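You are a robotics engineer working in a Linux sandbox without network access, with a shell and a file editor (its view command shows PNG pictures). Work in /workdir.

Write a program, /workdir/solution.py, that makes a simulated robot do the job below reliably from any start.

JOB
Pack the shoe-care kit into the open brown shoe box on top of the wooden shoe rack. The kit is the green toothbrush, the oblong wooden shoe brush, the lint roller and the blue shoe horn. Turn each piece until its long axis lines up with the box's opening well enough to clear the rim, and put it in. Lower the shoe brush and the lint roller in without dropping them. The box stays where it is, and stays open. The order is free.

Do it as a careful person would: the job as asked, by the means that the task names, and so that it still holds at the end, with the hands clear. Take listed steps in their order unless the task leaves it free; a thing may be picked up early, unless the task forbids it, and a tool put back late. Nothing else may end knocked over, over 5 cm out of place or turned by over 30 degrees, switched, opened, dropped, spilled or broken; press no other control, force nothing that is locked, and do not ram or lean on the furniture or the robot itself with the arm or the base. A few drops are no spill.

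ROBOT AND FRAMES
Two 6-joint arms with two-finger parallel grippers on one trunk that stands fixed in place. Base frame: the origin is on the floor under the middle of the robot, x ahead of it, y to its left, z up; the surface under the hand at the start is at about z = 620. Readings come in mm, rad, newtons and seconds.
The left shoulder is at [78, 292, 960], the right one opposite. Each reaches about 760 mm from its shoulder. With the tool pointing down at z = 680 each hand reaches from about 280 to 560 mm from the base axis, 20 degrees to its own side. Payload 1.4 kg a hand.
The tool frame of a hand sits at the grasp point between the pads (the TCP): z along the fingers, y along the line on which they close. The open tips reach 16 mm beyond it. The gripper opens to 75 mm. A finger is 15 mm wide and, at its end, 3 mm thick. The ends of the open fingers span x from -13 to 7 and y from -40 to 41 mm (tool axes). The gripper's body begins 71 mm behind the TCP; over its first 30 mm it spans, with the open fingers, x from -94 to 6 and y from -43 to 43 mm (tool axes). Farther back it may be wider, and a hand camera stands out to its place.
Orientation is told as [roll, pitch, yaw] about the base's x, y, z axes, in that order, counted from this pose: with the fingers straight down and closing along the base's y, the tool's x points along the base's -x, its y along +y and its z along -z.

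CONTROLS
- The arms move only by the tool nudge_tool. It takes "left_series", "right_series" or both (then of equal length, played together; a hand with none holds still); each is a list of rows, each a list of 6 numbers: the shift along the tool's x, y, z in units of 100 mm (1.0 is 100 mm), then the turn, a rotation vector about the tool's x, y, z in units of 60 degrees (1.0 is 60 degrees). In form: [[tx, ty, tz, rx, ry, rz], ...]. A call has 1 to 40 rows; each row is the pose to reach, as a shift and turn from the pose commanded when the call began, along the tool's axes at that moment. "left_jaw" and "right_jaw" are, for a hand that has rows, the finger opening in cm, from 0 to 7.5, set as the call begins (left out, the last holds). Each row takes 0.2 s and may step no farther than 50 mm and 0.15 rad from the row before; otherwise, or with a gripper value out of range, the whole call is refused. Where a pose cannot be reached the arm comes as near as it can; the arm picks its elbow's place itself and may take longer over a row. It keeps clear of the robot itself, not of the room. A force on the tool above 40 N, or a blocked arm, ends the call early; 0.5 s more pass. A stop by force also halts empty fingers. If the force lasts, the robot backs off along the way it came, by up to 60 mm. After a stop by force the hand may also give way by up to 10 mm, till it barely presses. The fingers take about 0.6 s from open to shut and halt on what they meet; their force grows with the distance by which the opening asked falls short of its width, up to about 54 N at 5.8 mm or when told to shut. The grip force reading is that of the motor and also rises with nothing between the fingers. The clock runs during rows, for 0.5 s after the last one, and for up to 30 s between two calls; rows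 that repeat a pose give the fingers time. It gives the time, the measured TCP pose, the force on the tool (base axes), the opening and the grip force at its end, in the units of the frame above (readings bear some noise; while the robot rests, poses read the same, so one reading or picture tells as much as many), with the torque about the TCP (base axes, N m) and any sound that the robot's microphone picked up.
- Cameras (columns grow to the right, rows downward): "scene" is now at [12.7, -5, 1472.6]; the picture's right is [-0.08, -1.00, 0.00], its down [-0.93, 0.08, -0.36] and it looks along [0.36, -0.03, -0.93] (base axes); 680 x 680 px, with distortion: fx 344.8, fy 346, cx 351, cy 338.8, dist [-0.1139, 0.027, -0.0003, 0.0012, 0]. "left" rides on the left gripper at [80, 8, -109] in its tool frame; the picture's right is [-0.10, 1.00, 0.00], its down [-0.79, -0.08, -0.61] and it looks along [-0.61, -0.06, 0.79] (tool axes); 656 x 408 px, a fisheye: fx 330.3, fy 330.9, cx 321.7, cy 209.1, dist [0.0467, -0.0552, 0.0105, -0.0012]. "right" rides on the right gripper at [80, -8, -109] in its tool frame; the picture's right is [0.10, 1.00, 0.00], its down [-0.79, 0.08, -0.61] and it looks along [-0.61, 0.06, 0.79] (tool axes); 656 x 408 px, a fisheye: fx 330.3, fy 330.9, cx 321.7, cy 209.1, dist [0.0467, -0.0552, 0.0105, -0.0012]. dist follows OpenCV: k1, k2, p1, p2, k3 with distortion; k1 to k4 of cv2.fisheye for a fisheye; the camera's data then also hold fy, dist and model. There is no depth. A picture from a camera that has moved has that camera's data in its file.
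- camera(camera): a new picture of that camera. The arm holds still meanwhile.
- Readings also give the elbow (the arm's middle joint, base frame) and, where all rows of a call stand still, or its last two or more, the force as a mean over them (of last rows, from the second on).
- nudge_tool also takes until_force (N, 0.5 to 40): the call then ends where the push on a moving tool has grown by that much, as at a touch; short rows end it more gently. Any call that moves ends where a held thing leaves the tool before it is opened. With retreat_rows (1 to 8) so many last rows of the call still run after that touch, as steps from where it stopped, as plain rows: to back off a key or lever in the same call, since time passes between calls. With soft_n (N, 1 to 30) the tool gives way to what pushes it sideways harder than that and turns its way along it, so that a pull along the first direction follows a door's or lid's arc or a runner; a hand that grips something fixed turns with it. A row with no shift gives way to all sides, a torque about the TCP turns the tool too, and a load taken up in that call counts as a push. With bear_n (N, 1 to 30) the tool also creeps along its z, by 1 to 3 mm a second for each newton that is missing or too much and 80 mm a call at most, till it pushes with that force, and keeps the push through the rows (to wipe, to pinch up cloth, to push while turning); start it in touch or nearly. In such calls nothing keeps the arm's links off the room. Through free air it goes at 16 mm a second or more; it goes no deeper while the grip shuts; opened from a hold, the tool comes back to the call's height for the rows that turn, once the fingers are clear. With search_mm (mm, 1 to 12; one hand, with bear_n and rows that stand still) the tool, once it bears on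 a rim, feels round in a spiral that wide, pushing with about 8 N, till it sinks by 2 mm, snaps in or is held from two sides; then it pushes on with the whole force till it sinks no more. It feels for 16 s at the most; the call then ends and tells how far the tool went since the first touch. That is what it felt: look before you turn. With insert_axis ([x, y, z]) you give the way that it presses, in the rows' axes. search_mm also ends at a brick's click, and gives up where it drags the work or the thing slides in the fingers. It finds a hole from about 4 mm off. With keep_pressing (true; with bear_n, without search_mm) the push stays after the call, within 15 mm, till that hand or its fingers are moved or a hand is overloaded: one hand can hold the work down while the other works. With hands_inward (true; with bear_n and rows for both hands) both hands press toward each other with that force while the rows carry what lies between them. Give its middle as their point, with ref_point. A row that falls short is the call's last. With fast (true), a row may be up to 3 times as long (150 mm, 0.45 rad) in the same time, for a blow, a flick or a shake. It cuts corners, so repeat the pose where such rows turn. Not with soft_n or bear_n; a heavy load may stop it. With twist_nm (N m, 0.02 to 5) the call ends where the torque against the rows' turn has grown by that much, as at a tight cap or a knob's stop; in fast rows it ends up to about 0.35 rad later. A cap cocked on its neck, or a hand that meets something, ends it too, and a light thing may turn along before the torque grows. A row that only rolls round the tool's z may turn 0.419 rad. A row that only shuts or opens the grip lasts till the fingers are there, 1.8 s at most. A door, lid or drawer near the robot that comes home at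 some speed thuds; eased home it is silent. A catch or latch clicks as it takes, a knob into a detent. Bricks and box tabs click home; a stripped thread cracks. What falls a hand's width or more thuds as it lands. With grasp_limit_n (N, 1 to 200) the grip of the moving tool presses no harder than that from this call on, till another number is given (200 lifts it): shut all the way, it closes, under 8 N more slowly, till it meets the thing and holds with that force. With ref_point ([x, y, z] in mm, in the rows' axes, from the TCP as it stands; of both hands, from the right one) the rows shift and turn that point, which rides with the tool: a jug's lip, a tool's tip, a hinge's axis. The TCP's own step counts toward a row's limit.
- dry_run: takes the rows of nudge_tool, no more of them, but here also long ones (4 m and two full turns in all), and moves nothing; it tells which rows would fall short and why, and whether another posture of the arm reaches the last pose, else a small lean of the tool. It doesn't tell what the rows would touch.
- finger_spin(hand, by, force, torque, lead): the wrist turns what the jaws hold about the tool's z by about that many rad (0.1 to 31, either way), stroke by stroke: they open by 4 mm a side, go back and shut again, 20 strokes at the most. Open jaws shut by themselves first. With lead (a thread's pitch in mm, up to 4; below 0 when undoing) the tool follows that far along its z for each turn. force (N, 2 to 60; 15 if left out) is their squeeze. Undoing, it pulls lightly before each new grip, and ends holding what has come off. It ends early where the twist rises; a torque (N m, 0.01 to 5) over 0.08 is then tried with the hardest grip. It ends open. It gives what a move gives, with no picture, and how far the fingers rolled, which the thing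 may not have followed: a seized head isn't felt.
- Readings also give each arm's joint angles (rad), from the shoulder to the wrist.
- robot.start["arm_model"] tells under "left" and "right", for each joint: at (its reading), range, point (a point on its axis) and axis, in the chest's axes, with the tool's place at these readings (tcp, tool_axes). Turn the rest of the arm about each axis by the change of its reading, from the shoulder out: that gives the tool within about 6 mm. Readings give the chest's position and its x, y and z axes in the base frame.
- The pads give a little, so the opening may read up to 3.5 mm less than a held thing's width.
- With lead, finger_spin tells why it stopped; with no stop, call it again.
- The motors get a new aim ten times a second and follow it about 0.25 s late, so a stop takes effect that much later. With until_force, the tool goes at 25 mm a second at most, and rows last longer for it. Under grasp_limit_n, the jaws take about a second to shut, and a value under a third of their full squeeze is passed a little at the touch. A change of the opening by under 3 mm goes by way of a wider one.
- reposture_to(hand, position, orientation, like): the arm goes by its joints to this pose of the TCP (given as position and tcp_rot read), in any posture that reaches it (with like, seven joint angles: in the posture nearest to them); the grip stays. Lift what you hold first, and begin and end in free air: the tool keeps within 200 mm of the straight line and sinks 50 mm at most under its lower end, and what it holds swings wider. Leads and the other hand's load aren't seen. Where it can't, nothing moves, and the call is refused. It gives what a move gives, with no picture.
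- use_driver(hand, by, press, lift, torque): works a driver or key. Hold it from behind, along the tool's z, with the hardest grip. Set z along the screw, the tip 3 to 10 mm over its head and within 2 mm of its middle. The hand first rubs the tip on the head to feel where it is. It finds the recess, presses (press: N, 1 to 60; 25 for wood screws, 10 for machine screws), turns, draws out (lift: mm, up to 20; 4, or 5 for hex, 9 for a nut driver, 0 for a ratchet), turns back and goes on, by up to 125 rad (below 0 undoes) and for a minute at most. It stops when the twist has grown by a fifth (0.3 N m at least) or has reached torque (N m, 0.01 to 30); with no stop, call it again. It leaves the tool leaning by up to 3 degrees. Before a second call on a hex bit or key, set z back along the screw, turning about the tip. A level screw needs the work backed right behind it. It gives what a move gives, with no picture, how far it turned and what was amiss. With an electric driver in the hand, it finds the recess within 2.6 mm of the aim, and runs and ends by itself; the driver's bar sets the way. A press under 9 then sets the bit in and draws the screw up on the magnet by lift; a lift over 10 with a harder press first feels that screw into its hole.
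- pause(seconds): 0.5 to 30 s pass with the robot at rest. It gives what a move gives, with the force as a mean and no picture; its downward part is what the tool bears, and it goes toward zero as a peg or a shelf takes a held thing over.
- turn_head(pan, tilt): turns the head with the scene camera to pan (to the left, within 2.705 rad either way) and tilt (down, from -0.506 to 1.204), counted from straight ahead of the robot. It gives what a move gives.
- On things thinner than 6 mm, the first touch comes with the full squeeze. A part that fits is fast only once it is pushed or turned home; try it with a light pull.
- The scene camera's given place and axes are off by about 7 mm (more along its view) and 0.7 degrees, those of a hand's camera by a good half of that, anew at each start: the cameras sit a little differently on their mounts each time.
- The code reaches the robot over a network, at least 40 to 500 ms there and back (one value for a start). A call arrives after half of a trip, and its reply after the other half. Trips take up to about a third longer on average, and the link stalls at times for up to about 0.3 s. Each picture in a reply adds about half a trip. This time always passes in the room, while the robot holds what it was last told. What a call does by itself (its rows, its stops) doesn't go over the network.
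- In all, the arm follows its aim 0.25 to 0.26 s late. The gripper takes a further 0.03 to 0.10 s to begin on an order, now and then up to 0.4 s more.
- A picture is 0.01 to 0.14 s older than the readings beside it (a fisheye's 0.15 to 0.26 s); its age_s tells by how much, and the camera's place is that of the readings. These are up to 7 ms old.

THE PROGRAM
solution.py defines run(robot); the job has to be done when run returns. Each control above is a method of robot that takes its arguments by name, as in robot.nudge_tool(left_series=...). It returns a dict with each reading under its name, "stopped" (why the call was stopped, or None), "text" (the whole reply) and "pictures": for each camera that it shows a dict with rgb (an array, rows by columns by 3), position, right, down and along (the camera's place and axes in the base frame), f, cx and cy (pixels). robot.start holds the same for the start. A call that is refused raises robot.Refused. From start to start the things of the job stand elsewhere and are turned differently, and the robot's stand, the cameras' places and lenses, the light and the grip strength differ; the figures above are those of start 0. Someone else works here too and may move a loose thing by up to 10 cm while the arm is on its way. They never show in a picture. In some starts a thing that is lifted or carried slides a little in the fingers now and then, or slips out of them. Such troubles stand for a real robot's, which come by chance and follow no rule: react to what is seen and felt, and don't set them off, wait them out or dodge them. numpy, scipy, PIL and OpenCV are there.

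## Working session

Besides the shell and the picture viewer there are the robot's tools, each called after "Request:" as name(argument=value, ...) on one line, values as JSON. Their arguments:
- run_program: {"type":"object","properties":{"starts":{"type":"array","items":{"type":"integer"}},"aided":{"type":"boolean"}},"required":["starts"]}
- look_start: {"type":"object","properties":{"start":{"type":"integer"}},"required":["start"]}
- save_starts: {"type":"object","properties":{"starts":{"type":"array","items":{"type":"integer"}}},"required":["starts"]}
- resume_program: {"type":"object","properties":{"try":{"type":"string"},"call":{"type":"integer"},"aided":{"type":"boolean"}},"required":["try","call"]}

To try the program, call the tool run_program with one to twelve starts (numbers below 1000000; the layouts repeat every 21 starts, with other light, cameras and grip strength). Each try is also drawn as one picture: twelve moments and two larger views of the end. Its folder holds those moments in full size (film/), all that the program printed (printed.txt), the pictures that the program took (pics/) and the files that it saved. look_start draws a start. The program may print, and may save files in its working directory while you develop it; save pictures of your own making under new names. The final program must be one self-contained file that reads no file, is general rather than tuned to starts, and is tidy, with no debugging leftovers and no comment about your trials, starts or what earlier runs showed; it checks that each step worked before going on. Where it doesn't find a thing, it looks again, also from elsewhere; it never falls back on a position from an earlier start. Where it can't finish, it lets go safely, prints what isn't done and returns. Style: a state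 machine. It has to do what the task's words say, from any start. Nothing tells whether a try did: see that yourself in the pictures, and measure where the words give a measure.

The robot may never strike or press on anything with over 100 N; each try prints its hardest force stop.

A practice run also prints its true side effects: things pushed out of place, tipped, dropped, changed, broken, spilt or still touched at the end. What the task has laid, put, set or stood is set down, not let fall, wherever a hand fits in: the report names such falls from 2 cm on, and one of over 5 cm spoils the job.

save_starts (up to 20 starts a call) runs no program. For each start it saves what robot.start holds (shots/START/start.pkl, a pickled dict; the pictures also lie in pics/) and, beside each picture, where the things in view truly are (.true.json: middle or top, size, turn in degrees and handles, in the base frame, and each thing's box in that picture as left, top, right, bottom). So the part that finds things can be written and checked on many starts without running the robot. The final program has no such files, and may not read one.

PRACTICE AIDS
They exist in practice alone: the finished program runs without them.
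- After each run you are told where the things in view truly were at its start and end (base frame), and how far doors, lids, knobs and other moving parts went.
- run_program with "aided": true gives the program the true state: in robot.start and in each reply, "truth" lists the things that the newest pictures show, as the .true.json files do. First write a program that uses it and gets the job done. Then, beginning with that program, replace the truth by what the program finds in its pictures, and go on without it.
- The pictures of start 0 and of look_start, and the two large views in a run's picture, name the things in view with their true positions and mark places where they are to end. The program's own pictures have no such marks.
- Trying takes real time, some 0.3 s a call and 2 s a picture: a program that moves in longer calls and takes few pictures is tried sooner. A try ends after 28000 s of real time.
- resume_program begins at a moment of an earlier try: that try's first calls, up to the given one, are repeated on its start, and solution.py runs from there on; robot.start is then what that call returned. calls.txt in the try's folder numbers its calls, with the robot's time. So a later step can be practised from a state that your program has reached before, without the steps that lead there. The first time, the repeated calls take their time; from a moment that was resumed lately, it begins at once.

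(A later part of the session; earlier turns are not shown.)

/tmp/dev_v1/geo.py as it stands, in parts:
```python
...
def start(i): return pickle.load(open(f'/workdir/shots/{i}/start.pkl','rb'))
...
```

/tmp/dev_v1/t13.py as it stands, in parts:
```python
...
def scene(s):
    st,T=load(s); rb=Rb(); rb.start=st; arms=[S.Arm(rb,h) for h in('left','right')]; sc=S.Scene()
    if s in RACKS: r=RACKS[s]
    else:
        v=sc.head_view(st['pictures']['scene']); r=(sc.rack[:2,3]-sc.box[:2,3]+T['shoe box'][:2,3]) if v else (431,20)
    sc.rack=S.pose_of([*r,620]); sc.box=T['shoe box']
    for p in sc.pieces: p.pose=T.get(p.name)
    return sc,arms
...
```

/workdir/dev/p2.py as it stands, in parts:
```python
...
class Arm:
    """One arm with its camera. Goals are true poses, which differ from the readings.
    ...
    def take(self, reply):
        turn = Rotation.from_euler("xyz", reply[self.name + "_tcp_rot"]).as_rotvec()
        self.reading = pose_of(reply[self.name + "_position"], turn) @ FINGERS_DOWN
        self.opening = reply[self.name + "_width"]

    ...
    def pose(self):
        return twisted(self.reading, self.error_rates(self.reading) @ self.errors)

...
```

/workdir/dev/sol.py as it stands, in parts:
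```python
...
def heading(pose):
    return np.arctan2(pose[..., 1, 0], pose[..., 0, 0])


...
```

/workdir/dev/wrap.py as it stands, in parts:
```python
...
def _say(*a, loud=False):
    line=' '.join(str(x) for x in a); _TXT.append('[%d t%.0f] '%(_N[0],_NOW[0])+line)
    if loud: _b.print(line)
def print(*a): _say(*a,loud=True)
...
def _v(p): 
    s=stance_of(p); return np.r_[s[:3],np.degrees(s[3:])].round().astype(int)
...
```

```bash
cd /workdir/dev; grep -h "head rack\|APPROACH\|DESCEND\|track lint" ../runs/011_start8/trace.txt | cut -c1-170; python - <<'E'
from t13 import *
sc,arms=scene(8); print(sc.rack[:3,3],sc.box[:3,3]); 
for p in sc.pieces: print(p.name,p.pose[:3,3],np.degrees(S.heading(p.pose)))
E
grep -h "APPROACH\|DESCEND" ../runs/01[0-2]*/trace.txt | sed 's/.*strain //' | cut -c1-4 | sort -r | head -30 | tr '\n' ' '; grep "CONFIRM" -A4 ../runs/012_start25/trace.txt | cut -c1-150
```

```text
[4 t6]   head rack [434  31 620   0] 0.74 box [416  64 620 174] 0.69 truth [411.0, 54.0, 678.0] 174.0 tilt 0
[7 t12]   track lint roller True [548 315 646 -89] 0.82/0.92 truth [546.0, 303.0, 646.0] -90.0 tilt 0
[11 t17] APPROACH shoe horn r lane 0 strain 0.32 grip [-13.   2.   6.  12.] spot [ 14.  12. -25.  -3.   0.]
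[14 t24] DESCEND shoe horn r lane 0 strain 0.31 grip [-25.   2.   4.  13.] spot [ -1.  12. -26.   1.   0.]
[42 t74] APPROACH toothbrush r lane 0 strain 0.22 grip [-29.  -1.  -1.  12.] spot [-13. -43. -10.  15.  -0.]
[45 t81] DESCEND toothbrush r lane 0 strain 0.20 grip [-30.  -0.  -1.  12.] spot [-14. -43.  -8.  14.  -0.]
[72 t126] APPROACH lint roller l lane 1 strain 0.56 grip [-44. -25. -17.  12.] spot [-5. 32.  5. -4.  1.]
[76 t140]   track lint roller True [548 317 646 -89] 0.79/0.49 truth [546.0, 303.0, 646.0] -90.0 tilt 0
[76 t140] DESCEND lint roller l lane 1 strain 0.55 grip [-40. -25.  -9.  12.] spot [ 1. 34.  5. -4.  0.]
[80 t149]   track lint roller False [548 317 646 -89] 0.08/0.65 truth [505.0, 276.0, 646.0] -92.0 tilt 18
[87 t161]   head rack [434  31 620   0] 0.82 box [416  65 620 174] 0.67 truth [412.0, 55.0, 678.0] 174.0 tilt 0
[87 t161] APPROACH lint roller l lane 1 strain 0.34 grip [-37. -15.  -8.  11.] spot [-3. 30.  2. -3. -2.]
[90 t173]   track lint roller True [506 287 646 -92] 0.80/0.58 truth [505.0, 276.0, 646.0] -92.0 tilt 18
[90 t173] DESCEND lint roller l lane 1 strain 0.34 grip [-33. -13.  -6.  11.] spot [-3. 31.  3. -5. -1.]
[94 t181]   track lint roller True [506 287 646 -92] 0.76/0.67 truth [505.0, 276.0, 646.0] -92.0 tilt 18
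[97 t185]   track lint roller True [506 288 646 -92] 0.65/0.68 truth [505.0, 276.0, 646.0] -92.0 tilt 18
[116 t216]   track lint roller True [411  36 668 178] 0.83/0.63 truth [411.0, 26.0, 656.0] 178.0 tilt 22
[116 t216] APPROACH shoe brush l lane 0 strain 0.46 grip [ 6. -0. -9. 11.] spot [-12. -34.  -3.  11.  -2.]
[119 t221] DESCEND shoe brush l lane 0 strain 0.36 grip [ 5.  1. -8. 11.] spot [-12. -30.   0.   9.  -1.]
[147 t266]   head rack [434  31 620   0] 0.84 box [417  67 620 174] 0.73 truth [412.0, 55.0, 678.0] 174.0 tilt 0
[383.88  20.63 620.  ] [411.  54. 620.]
shoe horn [ 484. -256.  628.] -97.0
toothbrush [ 329. -306.  628.] 34.00000000000001
lint roller [546. 303. 646.] -89.99999999999999
shoe brush [335. 242. 641.] 10.999999999999998
0.88 0.82 0.77 0.69 0.66 0.65 0.65 0.64 0.63 0.63 0.63 0.62 0.61 0.60 0.60 0.59 0.58 0.57 0.56 0.56 0.56 0.55 0.55 0.55 0.53 0.53 0.53 0.52 0.52 0.52 [70 t92] CONFIRM 
[71 t93]   jaw 75 -> 75.0
[72 t93]   learn [-0.5 -2.6 -1.4] [ 0.2 -0.3 -0.2]
[72 t93]   view r sure rack 0.72/0.34 box 0.66/0.37 [424  26 620 166] truth [418.0, 31.0, 678.0] 166.0 tilt 0
[72 t93]   track shoe horn True [430 -18 634 -30] 0.91/0.73 truth [421.0, -10.0, 632.0] -30.0 tilt 0
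--
[119 t154] CONFIRM 
[120 t155]   jaw 75 -> 74.7
[121 t155]   learn [-1.8  1.3  0.2] [-0.   0.1  0.3]
[121 t155]   view r sure rack 0.68/0.33 box 0.72/0.53 [424  25 620 166] truth [418.0, 30.0, 678.0] 166.0 tilt 0
[121 t155]   track toothbrush True [395  67 636 151] 0.83/0.93 truth [388.0, 74.0, 632.0] 151.0 tilt 11
--
[164 t218] CONFIRM 
[165 t219]   jaw 75 -> 74.7
[166 t219]   learn [-0.2  0.6 -0.2] [ 0.2 -0.1  0. ]
[166 t219]   view l sure rack 0.85/0.25 box 0.69/0.47 [424  25 620 166] truth [419.0, 30.0, 678.0] 166.0 tilt 0
[166 t219]   track lint roller True [447  62 655 153] 0.86/0.36 truth [443.0, 66.0, 650.0] 153.0 tilt 0
--
[206 t269] CONFIRM 
[207 t270]   jaw 75 -> 75.0
[208 t270]   learn [-0.2 -0.4 -0.2] [-0.1  0.1 -0.3]
[208 t270]   view l sure rack 0.87/0.44 box 0.71/0.44 [424  26 620 166] truth [419.0, 30.0, 678.0] 166.0 tilt 0
[208 t270]   track shoe brush True [450 -10 649 168] 0.53/1.00 truth [383.0, -26.0, 651.0] -14.0 tilt 17
```

```bash
cd /workdir/dev; cat > inject.py <<'E'

# ---- DEV ONLY: own slips, to exercise the recovery
_INJ={}
def _mark(name):
    f=getattr(Packer,name)
    def g(s):
        _INJ['state']=name; _INJ['packer']=s
        r=f(s); _INJ['state']=None; return r
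    setattr(Packer,name,g)
for _n in('lift','carry','lower'): _mark(_n)
_f1=Arm.follow
def _inj(s,way):
    if 'plan' not in _INJ:
        rng=np.random.default_rng(int(abs(s.robot.start['left_position'][0]*1000+s.robot.start['right_position'][1]*77+s.robot.start['pictures']['scene']['f']*1000)))
        _INJ['plan']={n:(rng.choice(['lift','lift','carry','carry','lower']),rng.uniform(.15,.95),'drop' if n in('shoe horn','toothbrush') else rng.choice(['drop','weak'])) for n in rng.choice(['shoe horn','toothbrush','lint roller','shoe brush'],2,replace=False)}
        print('INJECT',{str(k):(str(v[0]),round(v[1],2),str(v[2])) for k,v in _INJ['plan'].items()})
    st=_INJ.get('state'); pk=_INJ.get('packer')
    if st and pk.arm is s and pk.piece.name in _INJ['plan'] and _INJ['plan'][pk.piece.name][0]==st and (len(way)>3 or st=='lower'):
        _,frac,mode=_INJ['plan'].pop(pk.piece.name); k=max(1,int(len(way)*frac))
        _f1(s,way[:k]); z={s.name+'_series':[[0.0]*6]*3}
        _say('  INJECTED',mode,_v(s.pose))
        if mode=='drop':
            s.robot.nudge_tool(**z,**{s.name+'_jaw':min(7.5,s.opening/10+.6)})
            s.take(s.robot.nudge_tool(**z,**{s.name+'_jaw':0.0}))
            s.command, s.trail, s.sag = s.reading, np.zeros(6), np.zeros(6)
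            return False
        s.robot.nudge_tool(**z,grasp_limit_n=1,**{s.name+'_jaw':0.0})
        s.take(s.robot.nudge_tool(**z,grasp_limit_n=200,**{s.name+'_jaw':0.0}))
        return _f1(s,way[k:]) if k<len(way) else True
    return _f1(s,way)
Arm.follow=_inj
E
cat > build.sh <<'E'
#!/bin/sh
cd /workdir/dev; cat p1.py p2.py p3.py p4.py p5.py > sol.py
if [ "$1" = final ]; then cp sol.py ../solution.py; elif [ "$1" = inject ]; then cat sol.py wrap.py inject.py > ../solution.py; else cat sol.py wrap.py > ../solution.py; fi
python -c "import ast;ast.parse(open('/workdir/solution.py').read())"; wc -l ../solution.py
E
./build.sh inject
```

```text
1703 ../solution.py
```

Request:
run_program(starts=[21,23,24,26,27,29,30,32,33,34,35,36], aided=true)

```text
start 21: the program ran to its end; ended at 225 s after 170 calls; force stops 0; side effects: lint roller was dropped, not set down; shoe horn was dropped, not set down; shoe horn was let fall 13 cm into its place; picture: runs/013_start21/film.png
truly, at the start (base frame, mm): shoe brush middle [343.0, 274.0, 641.0], turned -89.0 degrees; shoe box middle [421.0, -67.0, 678.0], turned 178.0 degrees; lint roller middle [461.0, 230.0, 646.0], turned 60.0 degrees; shoe horn middle [487.0, -281.0, 628.0], turned -175.0 degrees; toothbrush middle [325.0, -344.0, 628.0], turned 107.0 degrees
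truly, at the end (base frame, mm): shoe brush middle [388.0, -70.0, 651.0], turned 178.0 degrees; shoe box middle [421.0, -67.0, 678.0], turned 178.0 degrees; lint roller middle [461.0, -134.0, 650.0], turned -2.0 degrees; shoe horn middle [441.0, -28.0, 634.0], turned 67.0 degrees; toothbrush middle [384.0, -105.0, 632.0], turned -169.0 degrees; bunch of keys middle [342.0, 690.0, 803.0], turned -60.0 degrees; right low cupboard door middle [181.0, 712.0, 640.0], turned to 0.0 degrees (shut 0.0, open 108.0)
truly, parts that move: right low cupboard door turns from 0 (shut) to 108 (open) degrees: 0 at the start, 0 to 0 on the way, 0 at the end
INJECT {'lint roller': ('lower', 0.37, 'drop'), 'shoe horn': ('lower', 0.43, 'drop')}
The shoe horn has slipped out of the fingers.
The lint roller has slipped out of the fingers.
The kit is packed.
surv choo | horn desc grip lift carr lowe back choo sear choo |brush OK |oller desc grip lift carr lowe back choo sear choo |brush OK insp calls 170 t 224.4 real 333

start 23: the program ran to its end; ended at 366 s after 230 calls; force stops 0; side effects: shoe brush was dropped, not set down; picture: runs/013_start23/film.png
truly, at the start (base frame, mm): shoe brush middle [341.0, 338.0, 641.0], turned -7.0 degrees; shoe box middle [430.0, 20.0, 678.0], turned -90.0 degrees; lint roller middle [463.0, 305.0, 646.0], turned -90.0 degrees; shoe horn middle [310.0, -281.0, 628.0], turned 18.0 degrees; toothbrush middle [517.0, -310.0, 628.0], turned 37.0 degrees
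truly, at the end (base frame, mm): shoe brush middle [431.0, 68.0, 655.0], turned -81.0 degrees; shoe box middle [431.0, 19.0, 678.0], turned -90.0 degrees; lint roller middle [496.0, 36.0, 650.0], turned 89.0 degrees; shoe horn middle [466.0, -34.0, 632.0], turned -168.0 degrees; toothbrush middle [378.0, 55.0, 633.0], turned 78.0 degrees
INJECT {'shoe brush': ('carry', 0.81, 'drop'), 'toothbrush': ('lift', 0.68, 'drop')}
The toothbrush has slipped out of the fingers.
The shoe brush has slipped out of the fingers.
The kit is packed.
surv choo | horn OK |brush desc grip lift back choo sear choo |brush desc back choo |brush OK |oller OK |brush desc grip lift carr back choo sear choo insp calls 230 t 364.8 real 465

start 24: the program ran to its end; ended at 268 s after 204 calls; force stops 0; side effects: toothbrush was dropped, not set down; toothbrush was let fall 14 cm into its place; picture: runs/013_start24/film.png
truly, at the start (base frame, mm): shoe brush middle [344.0, 275.0, 641.0], turned 71.0 degrees; shoe box middle [430.0, 20.0, 678.0], turned -90.0 degrees; lint roller middle [555.0, 308.0, 646.0], turned -97.0 degrees; shoe horn middle [395.0, -233.0, 628.0], turned 180.0 degrees; toothbrush middle [506.0, -278.0, 628.0], turned -51.0 degrees
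truly, at the end (base frame, mm): shoe brush middle [423.0, 17.0, 656.0], turned -92.0 degrees; shoe box middle [430.0, 20.0, 678.0], turned -90.0 degrees; lint roller middle [480.0, 37.0, 650.0], turned 86.0 degrees; shoe horn middle [421.0, 17.0, 632.0], turned -160.0 degrees; toothbrush middle [430.0, -67.0, 629.0], turned 18.0 degrees; bunch of keys middle [342.0, 740.0, 803.0], turned -60.0 degrees
INJECT {'lint roller': ('carry', 0.33, 'weak'), 'toothbrush': ('carry', 0.52, 'drop')}
The toothbrush has slipped out of the fingers.
The kit is packed.
surv choo | horn OK |brush desc back choo sear choo |brush desc grip lift carr back choo sear choo |oller OK |brush OK insp calls 204 t 267.8 real 384

start 26: the program ran to its end; ended at 405 s after 270 calls; force stops 0; side effects: none; picture: runs/013_start26/film.png
truly, at the start (base frame, mm): shoe brush middle [351.0, 296.0, 641.0], turned 94.0 degrees; shoe box middle [432.0, -14.0, 678.0], turned -1.0 degrees; lint roller middle [463.0, 305.0, 646.0], turned -90.0 degrees; shoe horn middle [346.0, -254.0, 628.0], turned 16.0 degrees; toothbrush middle [489.0, -294.0, 628.0], turned -78.0 degrees
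truly, at the end (base frame, mm): shoe brush middle [461.0, 33.0, 648.0], turned 163.0 degrees; shoe box middle [431.0, -16.0, 678.0], turned -1.0 degrees; lint roller middle [413.0, -45.0, 651.0], turned 172.0 degrees; shoe horn middle [399.0, 21.0, 635.0], turned 73.0 degrees; toothbrush middle [453.0, -67.0, 629.0], turned 3.0 degrees; bunch of keys middle [342.0, 740.0, 803.0], turned -60.0 degrees
INJECT {'shoe horn': ('carry', 0.41, 'drop'), 'toothbrush': ('lift', 0.78, 'drop')}
The shoe horn has slipped out of the fingers.
The toothbrush has slipped out of the fingers.
The kit is packed.
surv choo | horn desc grip lift carr back choo sear choo | horn OK |brush desc grip lift back choo sear choo |brush OK |oller OK sear choo |brush OK sear choo insp calls 270 t 404.4 real 530

start 27: the program ran to its end; ended at 399 s after 266 calls; force stops 0; side effects: none; picture: runs/013_start27/film.png
truly, at the start (base frame, mm): shoe brush middle [370.0, 328.0, 641.0], turned -82.0 degrees; shoe box middle [430.0, 20.0, 678.0], turned -90.0 degrees; lint roller middle [463.0, 305.0, 646.0], turned -90.0 degrees; shoe horn middle [324.0, -257.0, 628.0], turned -5.0 degrees; toothbrush middle [509.0, -284.0, 628.0], turned -131.0 degrees
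truly, at the end (base frame, mm): shoe brush middle [417.0, -3.0, 648.0], turned 93.0 degrees; shoe box middle [432.0, 20.0, 678.0], turned -90.0 degrees; lint roller middle [466.0, -3.0, 655.0], turned -82.0 degrees; shoe horn middle [477.0, -8.0, 634.0], turned -169.0 degrees; toothbrush middle [384.0, 28.0, 629.0], turned -86.0 degrees; bunch of keys middle [342.0, 740.0, 803.0], turned -60.0 degrees
INJECT {'toothbrush': ('lift', 0.84, 'drop'), 'shoe horn': ('carry', 0.33, 'drop')}
The shoe horn has slipped out of the fingers.
The toothbrush has slipped out of the fingers.
The kit is packed.
surv choo | horn desc grip lift carr back choo sear choo | horn OK |brush desc grip lift back choo sear choo |brush OK |oller OK |brush OK insp calls 266 t 399.0 real 511

start 29: the program ran to its end; ended at 318 s after 221 calls; force stops 0; side effects: toothbrush was dropped, not set down; toothbrush was let fall 13 cm into its place; picture: runs/013_start29/film.png
truly, at the start (base frame, mm): shoe brush middle [335.0, 242.0, 641.0], turned 11.0 degrees; shoe box middle [411.0, 54.0, 678.0], turned 174.0 degrees; lint roller middle [546.0, 303.0, 646.0], turned -90.0 degrees; shoe horn middle [484.0, -256.0, 628.0], turned 173.0 degrees; toothbrush middle [329.0, -306.0, 628.0], turned 34.0 degrees
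truly, at the end (base frame, mm): shoe brush middle [432.0, 70.0, 652.0], turned -4.0 degrees; shoe box middle [411.0, 52.0, 678.0], turned 174.0 degrees; lint roller middle [441.0, 15.0, 650.0], turned -13.0 degrees; shoe horn middle [408.0, 88.0, 632.0], turned -96.0 degrees; toothbrush middle [369.0, 25.0, 632.0], turned 154.0 degrees; bunch of keys middle [342.0, 740.0, 803.0], turned -60.0 degrees
INJECT {'toothbrush': ('lower', 0.85, 'drop'), 'lint roller': ('lift', 0.38, 'drop')}
The toothbrush has slipped out of the fingers.
The lint roller has slipped out of the fingers.
The kit is packed.
surv choo | horn OK |brush desc grip lift carr lowe back choo sear choo |oller desc grip lift back choo sear choo |oller OK |brush OK insp calls 221 t 317.2 real 443

start 30: the program ran to its end; ended at 426 s after 242 calls; force stops 0; side effects: shoe brush was dropped, not set down; picture: runs/013_start30/film.png
truly, at the start (base frame, mm): shoe brush middle [340.0, 278.0, 641.0], turned 27.0 degrees; shoe box middle [421.0, 23.0, 678.0], turned -174.0 degrees; lint roller middle [463.0, 305.0, 646.0], turned -90.0 degrees; shoe horn middle [311.0, -278.0, 628.0], turned -2.0 degrees; toothbrush middle [446.0, -297.0, 628.0], turned 79.0 degrees
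truly, at the end (base frame, mm): shoe brush middle [417.0, 66.0, 652.0], turned 0.0 degrees; shoe box middle [422.0, 20.0, 678.0], turned -174.0 degrees; lint roller middle [450.0, 255.0, 646.0], turned -91.0 degrees; shoe horn middle [430.0, 43.0, 636.0], turned -90.0 degrees; toothbrush middle [436.0, -10.0, 632.0], turned 9.0 degrees; bunch of keys middle [342.0, 740.0, 803.0], turned -60.0 degrees
INJECT {'toothbrush': ('carry', 0.28, 'drop'), 'shoe brush': ('carry', 0.7, 'drop')}
The toothbrush has slipped out of the fingers.
The shoe brush has slipped out of the fingers.
There is no safe way to pack: lint roller.
Not packed: lint roller.
surv choo | horn OK |brush desc grip lift carr back choo sear choo |brush OK |oller desc back choo |oller desc grip lift carr lowe carr put_ choo |brush desc grip lift carr back choo sear choo insp calls 242 t 425.6 real 560

start 32: the program ran to its end; ended at 278 s after 190 calls; force stops 0; side effects: toothbrush was dropped, not set down; toothbrush was let fall 13 cm into its place; picture: runs/013_start32/film.png
truly, at the start (base frame, mm): shoe brush middle [401.0, 323.0, 641.0], turned 105.0 degrees; shoe box middle [467.0, 33.0, 678.0], turned 173.0 degrees; lint roller middle [513.0, 305.0, 646.0], turned -90.0 degrees; shoe horn middle [353.0, -247.0, 628.0], turned -4.0 degrees; toothbrush middle [516.0, -177.0, 628.0], turned 180.0 degrees
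truly, at the end (base frame, mm): shoe brush middle [421.0, 53.0, 659.0], turned -25.0 degrees; shoe box middle [464.0, 21.0, 678.0], turned 175.0 degrees; lint roller middle [448.0, -29.0, 650.0], turned -178.0 degrees; shoe horn middle [474.0, 11.0, 632.0], turned -124.0 degrees; toothbrush middle [471.0, 67.0, 632.0], turned 164.0 degrees; bunch of keys middle [392.0, 740.0, 803.0], turned -60.0 degrees
INJECT {'lint roller': ('lift', 0.42, 'weak'), 'toothbrush': ('lower', 0.55, 'drop')}
The toothbrush has slipped out of the fingers.
The kit is packed.
surv choo | horn OK |brush desc grip lift carr lowe back choo sear choo |oller OK |brush OK insp calls 190 t 277.6 real 393

start 33: the program ran to its end; ended at 261 s after 198 calls; force stops 0; side effects: shoe horn was dropped, not set down; toothbrush was dropped, not set down; shoe horn was let fall 15 cm into its place; toothbrush was let fall 15 cm into its place; picture: runs/013_start33/film.png
truly, at the start (base frame, mm): shoe brush middle [399.0, 308.0, 641.0], turned -97.0 degrees; shoe box middle [454.0, 12.0, 678.0], turned 0.0 degrees; lint roller middle [547.0, 304.0, 646.0], turned -49.0 degrees; shoe horn middle [544.0, -263.0, 628.0], turned 170.0 degrees; toothbrush middle [349.0, -254.0, 628.0], turned 103.0 degrees
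truly, at the end (base frame, mm): shoe brush middle [474.0, -18.0, 659.0], turned 1.0 degrees; shoe box middle [454.0, 11.0, 678.0], turned 0.0 degrees; lint roller middle [484.0, 51.0, 650.0], turned 8.0 degrees; shoe horn middle [444.0, -4.0, 632.0], turned 64.0 degrees; toothbrush middle [431.0, 46.0, 632.0], turned 161.0 degrees; bunch of keys middle [392.0, 740.0, 803.0], turned -60.0 degrees
INJECT {'toothbrush': ('lower', 0.16, 'drop'), 'shoe horn': ('lower', 0.87, 'drop')}
The shoe horn has slipped out of the fingers.
The toothbrush has slipped out of the fingers.
The kit is packed.
surv choo | horn desc back choo | horn desc grip lift carr lowe back choo sear choo |brush desc grip lift carr lowe back choo sear choo |oller OK |brush OK insp calls 198 t 260.6 real 371

start 34: the program ran to its end; ended at 406 s after 315 calls; force stops 1, the hardest at 40 N; side effects: none; picture: runs/013_start34/film.png
truly, at the start (base frame, mm): shoe brush middle [366.0, 377.0, 641.0], turned 76.0 degrees; shoe box middle [426.0, 55.0, 678.0], turned 3.0 degrees; lint roller middle [496.0, 339.0, 646.0], turned -99.0 degrees; shoe horn middle [335.0, -205.0, 628.0], turned 25.0 degrees; toothbrush middle [498.0, -150.0, 628.0], turned 42.0 degrees
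truly, at the end (base frame, mm): shoe brush middle [409.0, 37.0, 645.0], turned 3.0 degrees; shoe box middle [426.0, 55.0, 678.0], turned 3.0 degrees; lint roller middle [409.0, 97.0, 650.0], turned 176.0 degrees; shoe horn middle [385.0, -142.0, 623.0], turned -59.0 degrees; toothbrush middle [466.0, 95.0, 632.0], turned 19.0 degrees
INJECT {'shoe brush': ('lift', 0.64, 'weak'), 'shoe horn': ('carry', 0.42, 'drop')}
The shoe horn has slipped out of the fingers.
The shoe horn has slipped out of the fingers.
Not packed: shoe horn.
surv choo | horn desc grip lift carr back choo sear choo | horn OK sear choo | horn desc grip lift back choo sear choo | horn desc back choo | horn desc grip back choo |brush OK |oller OK |brush OK insp calls 315 t 405.3 real 507

start 35: the program ran to its end; ended at 340 s after 260 calls; force stops 0; side effects: none; picture: runs/013_start35/film.png
truly, at the start (base frame, mm): shoe brush middle [351.0, 198.0, 641.0], turned -112.0 degrees; shoe box middle [435.0, -14.0, 678.0], turned -6.0 degrees; lint roller middle [501.0, 236.0, 646.0], turned -80.0 degrees; shoe horn middle [359.0, -273.0, 628.0], turned -17.0 degrees; toothbrush middle [516.0, -229.0, 628.0], turned 60.0 degrees
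truly, at the end (base frame, mm): shoe brush middle [399.0, -44.0, 654.0], turned -169.0 degrees; shoe box middle [436.0, -18.0, 678.0], turned -6.0 degrees; lint roller middle [472.0, 36.0, 650.0], turned -2.0 degrees; shoe horn middle [453.0, -4.0, 633.0], turned -93.0 degrees; toothbrush middle [474.0, -62.0, 632.0], turned -19.0 degrees; bunch of keys middle [342.0, 740.0, 803.0], turned -60.0 degrees
INJECT {'lint roller': ('lift', 0.32, 'weak'), 'shoe horn': ('lift', 0.66, 'drop')}
The shoe horn has slipped out of the fingers.
The kit is packed.
surv choo | horn desc grip lift back choo sear choo | horn desc back choo | horn OK |brush OK |oller OK |brush OK insp calls 260 t 339.7 real 455

start 36: the program ran to its end; ended at 407 s after 285 calls; force stops 0; side effects: none; picture: runs/013_start36/film.png
truly, at the start (base frame, mm): shoe brush middle [313.0, 308.0, 641.0], turned 94.0 degrees; shoe box middle [416.0, 13.0, 678.0], turned -5.0 degrees; lint roller middle [463.0, 305.0, 646.0], turned -90.0 degrees; shoe horn middle [346.0, -277.0, 628.0], turned 169.0 degrees; toothbrush middle [515.0, -222.0, 628.0], turned 97.0 degrees
truly, at the end (base frame, mm): shoe brush middle [362.0, -15.0, 651.0], turned -3.0 degrees; shoe box middle [415.0, 9.0, 678.0], turned -5.0 degrees; lint roller middle [456.0, 72.0, 650.0], turned -12.0 degrees; shoe horn middle [396.0, 43.0, 632.0], turned 66.0 degrees; toothbrush middle [387.0, -30.0, 632.0], turned 7.0 degrees; bunch of keys middle [342.0, 740.0, 803.0], turned -60.0 degrees
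INJECT {'shoe horn': ('lift', 0.77, 'drop'), 'shoe brush': ('lift', 0.84, 'drop')}
The shoe horn has slipped out of the fingers.
The shoe brush has slipped out of the fingers.
The kit is packed.
surv choo | horn desc grip lift back choo sear choo | horn OK |brush desc grip back choo |brush OK |oller OK |brush desc grip lift back choo sear choo |brush OK insp calls 285 t 406.3 real 536
```

```bash
cd /workdir; grep -v "learn\|jaw" runs/013_start30/trace.txt | awk '/APPROACH lint roller/{f=1} f' | cut -c1-190 | head -90
```

```text
[139 t225] APPROACH lint roller l lane 1 strain 0.46 grip [-55.   6.   0.  13.] spot [12. 32.  6.  9.  1.]
[141 t236]   move r 2 [ 280 -410  960    0    0    0] ok err [ 5.1 -0.1  2.5] sag [-2.   0.8  0.7] w 74.9
[142 t240]   move l 1 [460 366 792   0  -6 -90] ok err [-0.9 -0.8  0.5] sag [ 0.9 -1.   0.2] w 74.9
[143 t240]   view l sure rack 0.69/0.32 box 0.88/0.13 [423  28 620   6] truth [422.0, 20.0, 678.0] -174.0 tilt 0
[143 t240]   track lint roller True [464 312 646 -91] 0.76/1.00 truth [463.0, 305.0, 646.0] -90.0 tilt 0
[143 t240] DESCEND lint roller l lane 1 strain 0.45 grip [-52.   3.  -0.  13.] spot [11. 32.  6. 11.  1.]
[145 t243]   move l 1 [463 364 792   0  -2 -91] ok err [-0.6 -1.7  0.1] sag [1.5 0.6 0.1] w 54.0
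[150 t251]   feel [463 364 692   0  -2 -91] ok err [-2.   0.1 -0.4] w 54.0
[151 t251]   view l sure rack 0.70/0.33 box 0.00/0.00 [423  28 620   6] truth [422.0, 20.0, 678.0] -174.0 tilt 0
[151 t251]   track lint roller True [446 251 646 -91] 0.59/0.60 truth [446.0, 257.0, 646.0] -90.0 tilt 0
[151 t251] BACK_OFF 
[153 t255]   move l 1 [460 363 708   0  -2 -91] ok err [-0.1  0.4 -0.9] sag [1.6 0.2 0.9] w 54.0
[154 t257]   move l 1 [460 363 802   0  -2 -91] ok err [0.5 1.  1.2] sag [ 1.1 -0.8 -0.3] w 54.0
[156 t258]   view l sure rack 0.73/0.33 box 0.64/0.13 [423  27 620   6] truth [422.0, 20.0, 678.0] -174.0 tilt 0
[156 t258]   track lint roller True [446 264 646 -90] 0.83/1.00 truth [446.0, 257.0, 646.0] -90.0 tilt 0
[156 t258] CHOOSE 
[156 t258] APPROACH lint roller l lane 1 strain 0.50 grip [-85.  -6.   3.  11.] spot [-15.  30.   5.   5.   2.]
[158 t267]   move l 1 [451 346 792   3   6 -90] ok err [-0.7  0.4  0. ] sag [ 1.8 -1.2 -0.3] w 74.9
[159 t267]   view l sure rack 0.75/0.34 box 0.64/0.13 [423  27 620   6] truth [422.0, 20.0, 678.0] -174.0 tilt 0
[159 t267]   track lint roller True [446 264 646 -91] 0.78/1.00 truth [446.0, 257.0, 646.0] -90.0 tilt 0
[159 t267] DESCEND lint roller l lane 1 strain 0.48 grip [-84.  -6.   2.  11.] spot [-14.  31.   5.   7.   2.]
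[161 t271]   move l 1 [452 346 792   2   6 -91] ok err [ 0.5  0.5 -0.5] sag [ 1.2 -1.6  0.2] w 52.1
[166 t278]   feel [452 346 692   2   6 -91] ok err [ 2.4 -0.3  0.6] w 52.1
[167 t278]   view l sure rack 0.73/0.34 box 0.00/0.00 [423  27 620   6] truth [422.0, 20.0, 678.0] -174.0 tilt 0
[167 t278]   track lint roller True [446 266 646 -90] 0.69/0.73 truth [446.0, 257.0, 646.0] -90.0 tilt 0
[168 t281]   move l 1 [451 348 687   2   6 -90] ok err [ 3.7 -0.9  0.8] sag [-2.5 -0.7 -0.6] w 52.1
[172 t286]   feel [447 349 647   2   6 -90] ok err [ 1.7 -0.9  1.3] w 52.1
[173 t286]   view l sure rack 0.69/0.31 box 0.00/0.00 [423  27 620   6] truth [422.0, 20.0, 678.0] -174.0 tilt 0
[173 t286]   track lint roller True [448 267 646 -89] 0.68/0.43 truth [446.0, 257.0, 646.0] -90.0 tilt 0
[173 t286] GRIP 
[174 t288] LIFT 
[175 t292]   move l 1 [449 348 803   2   6 -90] ok err [-4.5 -0.2 -4.1] sag [ 2.  -0.5  3.6] w 29.3
[176 t292]   view l sure rack 0.77/0.43 box 0.52/0.11 [423  27 620   6] truth [422.0, 20.0, 678.0] -174.0 tilt 0
[176 t292]   held lint roller  change [ 2.2  0.8 -1.5] [-0.   0.9 -0.4] 0.74/0.16 [445 269 799 -90] truth [443.0, 258.0, 796.0] -91.0 tilt 2
[176 t292] CARRY 
[177 t297]   move l 1 [352  42 809   5   5  12] ok err [-2.1  1.   1.4] sag [ 4.1 -1.5  2.1] w 29.3
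[178 t297]   view l sure rack 0.76/0.66 box 0.75/0.58 [425  25 620   6] truth [422.0, 20.0, 678.0] -174.0 tilt 0
[178 t297]   held lint roller  change [ 0.7  0.5 -0.8] [ 0.   0.2 -0. ] 0.78/0.16 [423  63 806  12] truth [429.0, 57.0, 800.0] 12.0 tilt 12
[178 t297] LOWER lint roller l lane 1 strain 0.46 grip [-84.  -6.   2.  11.] spot [ 7. 31.  4.  4.  3.]
[179 t300]   move l 1 [352  41 808   4   4  10] ok err [ 1.5  0.1 -3.3] sag [ 2.5 -1.6  5.4] w 29.3
[185 t309]   feel [352  41 704   4   4  10] ok err [ 0.2 -0.2  4. ] w 29.3
[186 t309]   view l sure rack 0.67/0.40 box 0.74/0.37 [426  25 620   6] truth [422.0, 20.0, 678.0] -174.0 tilt 0
[186 t309]   held lint roller  change [36.4  0.2 66.7] [ 0.1 49.5 -0.2] 0.56/0.49 [387  55 643  16] truth [433.0, 52.0, 703.0] 10.0 tilt 10
[187 t315]   move l 1 [351  42 942   3   4  10] ok err [0.8 1.3 2.7] sag [ 1.7 -2.9  2.7] w 29.3
[188 t315]   view l sure rack 0.80/0.84 box 0.70/0.76 [425  26 620   6] truth [422.0, 20.0, 678.0] -174.0 tilt 0
[188 t315]   held lint roller NONE change [0. 0. 0.] [0. 0. 0.] 0.57/0.49 [389  55 880  16] truth [434.0, 50.0, 939.0] 10.0 tilt 9
[188 t315] CARRY 
[188 t315] PUT_BACK 
[189 t321]   move l 3 [449 348 940   2   6 -90] ok err [-0.6 -0.8  0.1] sag [ 2.3 -2.1  2.6] w 29.3
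[203 t342]   feel [449 348 663   2   6 -90] ok err [ 1.6 -0.2  1.5] w 29.3
[209 t350]   feel [449 348 628   2   6 -90] TOUCH err [ 3.3 -1.1 17.7] w 29.3
[209 t350]   touch [449 348 648   2   6 -90] height -2.3 err [ 3.3 -1.1 -2.3] press 8.6 w 29.3
[212 t355]   move l 1 [453 345 662   1   6 -91] ok err [-0.8 -1.1  0.7] sag [ 3.1 -1.   1.8] w 43.3
[213 t357]   move l 1 [453 344 802   1   6 -91] ok err [ 1.8 -0.2  1.3] sag [ 1.3 -0.8  0.4] w 43.3
[213 t357] CHOOSE 
[213 t357] APPROACH shoe brush l lane -1 strain 0.42 grip [-14.   1. -15.  10.] spot [ 39. -30.  -1. -12.   0.]
[215 t378]   move l 1 [320 272 792   8 -13  26] ok err [ 1.5 -0.2  0.6] sag [-0.1 -0.6 -0.2] w 74.9
[216 t378]   view l sure rack 0.84/0.29 box 0.80/0.47 [424  27 620   6] truth [422.0, 20.0, 678.0] -174.0 tilt 0
[216 t378]   track shoe brush True [346 286 641  26] 0.81/0.76 truth [340.0, 278.0, 641.0] 27.0 tilt 0
[216 t378] DESCEND shoe brush l lane -1 strain 0.42 grip [-16.   0. -15.  11.] spot [ 42. -27.  -1. -10.   0.]
[218 t382]   move l 1 [321 274 792   7 -14  26] ok err [ 0.1 -0.3  0.7] sag [-0.3 -0.3 -0.9] w 74.9
[223 t389]   feel [321 274 695   7 -14  26] ok err [-1.   0.8 -1.5] w 74.9
[224 t389]   view l sure rack 0.73/0.26 box 0.73/0.35 [424  28 620   7] truth [422.0, 20.0, 678.0] -174.0 tilt 0
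[224 t389]   track shoe brush True [344 286 641  27] 0.79/1.00 truth [340.0, 278.0, 641.0] 27.0 tilt 0
[225 t391]   move l 1 [320 274 691   7 -13  26] ok err [-1.9  0.6 -1.1] sag [ 1.6 -0.9  0.3] w 74.9
[229 t397]   feel [330 278 652   7 -13  26] ok err [ 1.6 -1.7  0.2] w 74.9
[230 t397]   view l sure rack 0.63/0.19 box 0.48/0.22 [424  27 620   7] truth [422.0, 20.0, 678.0] -174.0 tilt 0
[230 t397]   track shoe brush True [344 286 641  27] 0.74/1.00 truth [340.0, 278.0, 641.0] 27.0 tilt 0
[230 t397] GRIP 
[231 t399] LIFT 
[232 t403]   move l 1 [333 278 809   7 -14  26] ok err [-1.3  0.2 -1.3] sag [ 2.9 -1.   1.5] w 49.0
[233 t403]   view l sure rack 0.60/0.26 box 0.78/0.46 [424  27 620   7] truth [422.0, 20.0, 678.0] -174.0 tilt 0
[233 t403]   held shoe brush  change [ 0.1  0.7 -1.2] [-0.1  1.5 -0.9] 0.79/0.69 [341 286 797  27] truth [339.0, 277.0, 795.0] 27.0 tilt 0
[233 t403] CARRY 
[234 t407]   INJECTED drop [394 104 808  -1 -16  14]
[236 t410]   move l 1 [432   3 810  -6 -17   7] FAIL err [-36.8  98.7  -1.4] sag [0. 0. 0.] w 0.0
[236 t410] The shoe brush has slipped out of the fingers.
[236 t410] BACK_OFF 
[237 t412] CHOOSE 
[237 t412] SEARCH 
[238 t416]   move l 2 [280 410 960   0   0   0] ok err [ 1.1 -0.9 -2.8] sag [-1.1  0.9  2.8] w 74.9
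[240 t417]   head rack [432  27 620   0] 0.83 box [424  25 620   6] 0.77 truth [422.0, 20.0, 678.0] -174.0 tilt 0
[240 t417]   search shoe brush  [ 490 -110  641    6] 0.66/0.74 truth [417.0, 66.0, 652.0] 0.0 tilt 81
[240 t417]   search shoe brush inside [417 -41 649  10] 0.49/1.00 truth [417.0, 66.0, 652.0] 0.0 tilt 81
[240 t417] CHOOSE 
[240 t417] There is no safe way to pack: lint roller.
[240 t417] INSPECT 
[242 t426]   head rack [432  27 620   0] 0.83 box [424  24 620   6] 0.77 truth [422.0, 20.0, 678.0] -174.0 tilt 0
[242 t426]   search shoe horn  [ 293 -348  628  -90] 0.07/1.00 truth [430.0, 43.0, 636.0] 0.0 tilt 39
[242 t426]   search toothbrush  [ 290 -350  628   91] 0.11/1.00 truth [436.0, -10.0, 632.0] 9.0 tilt 0
```

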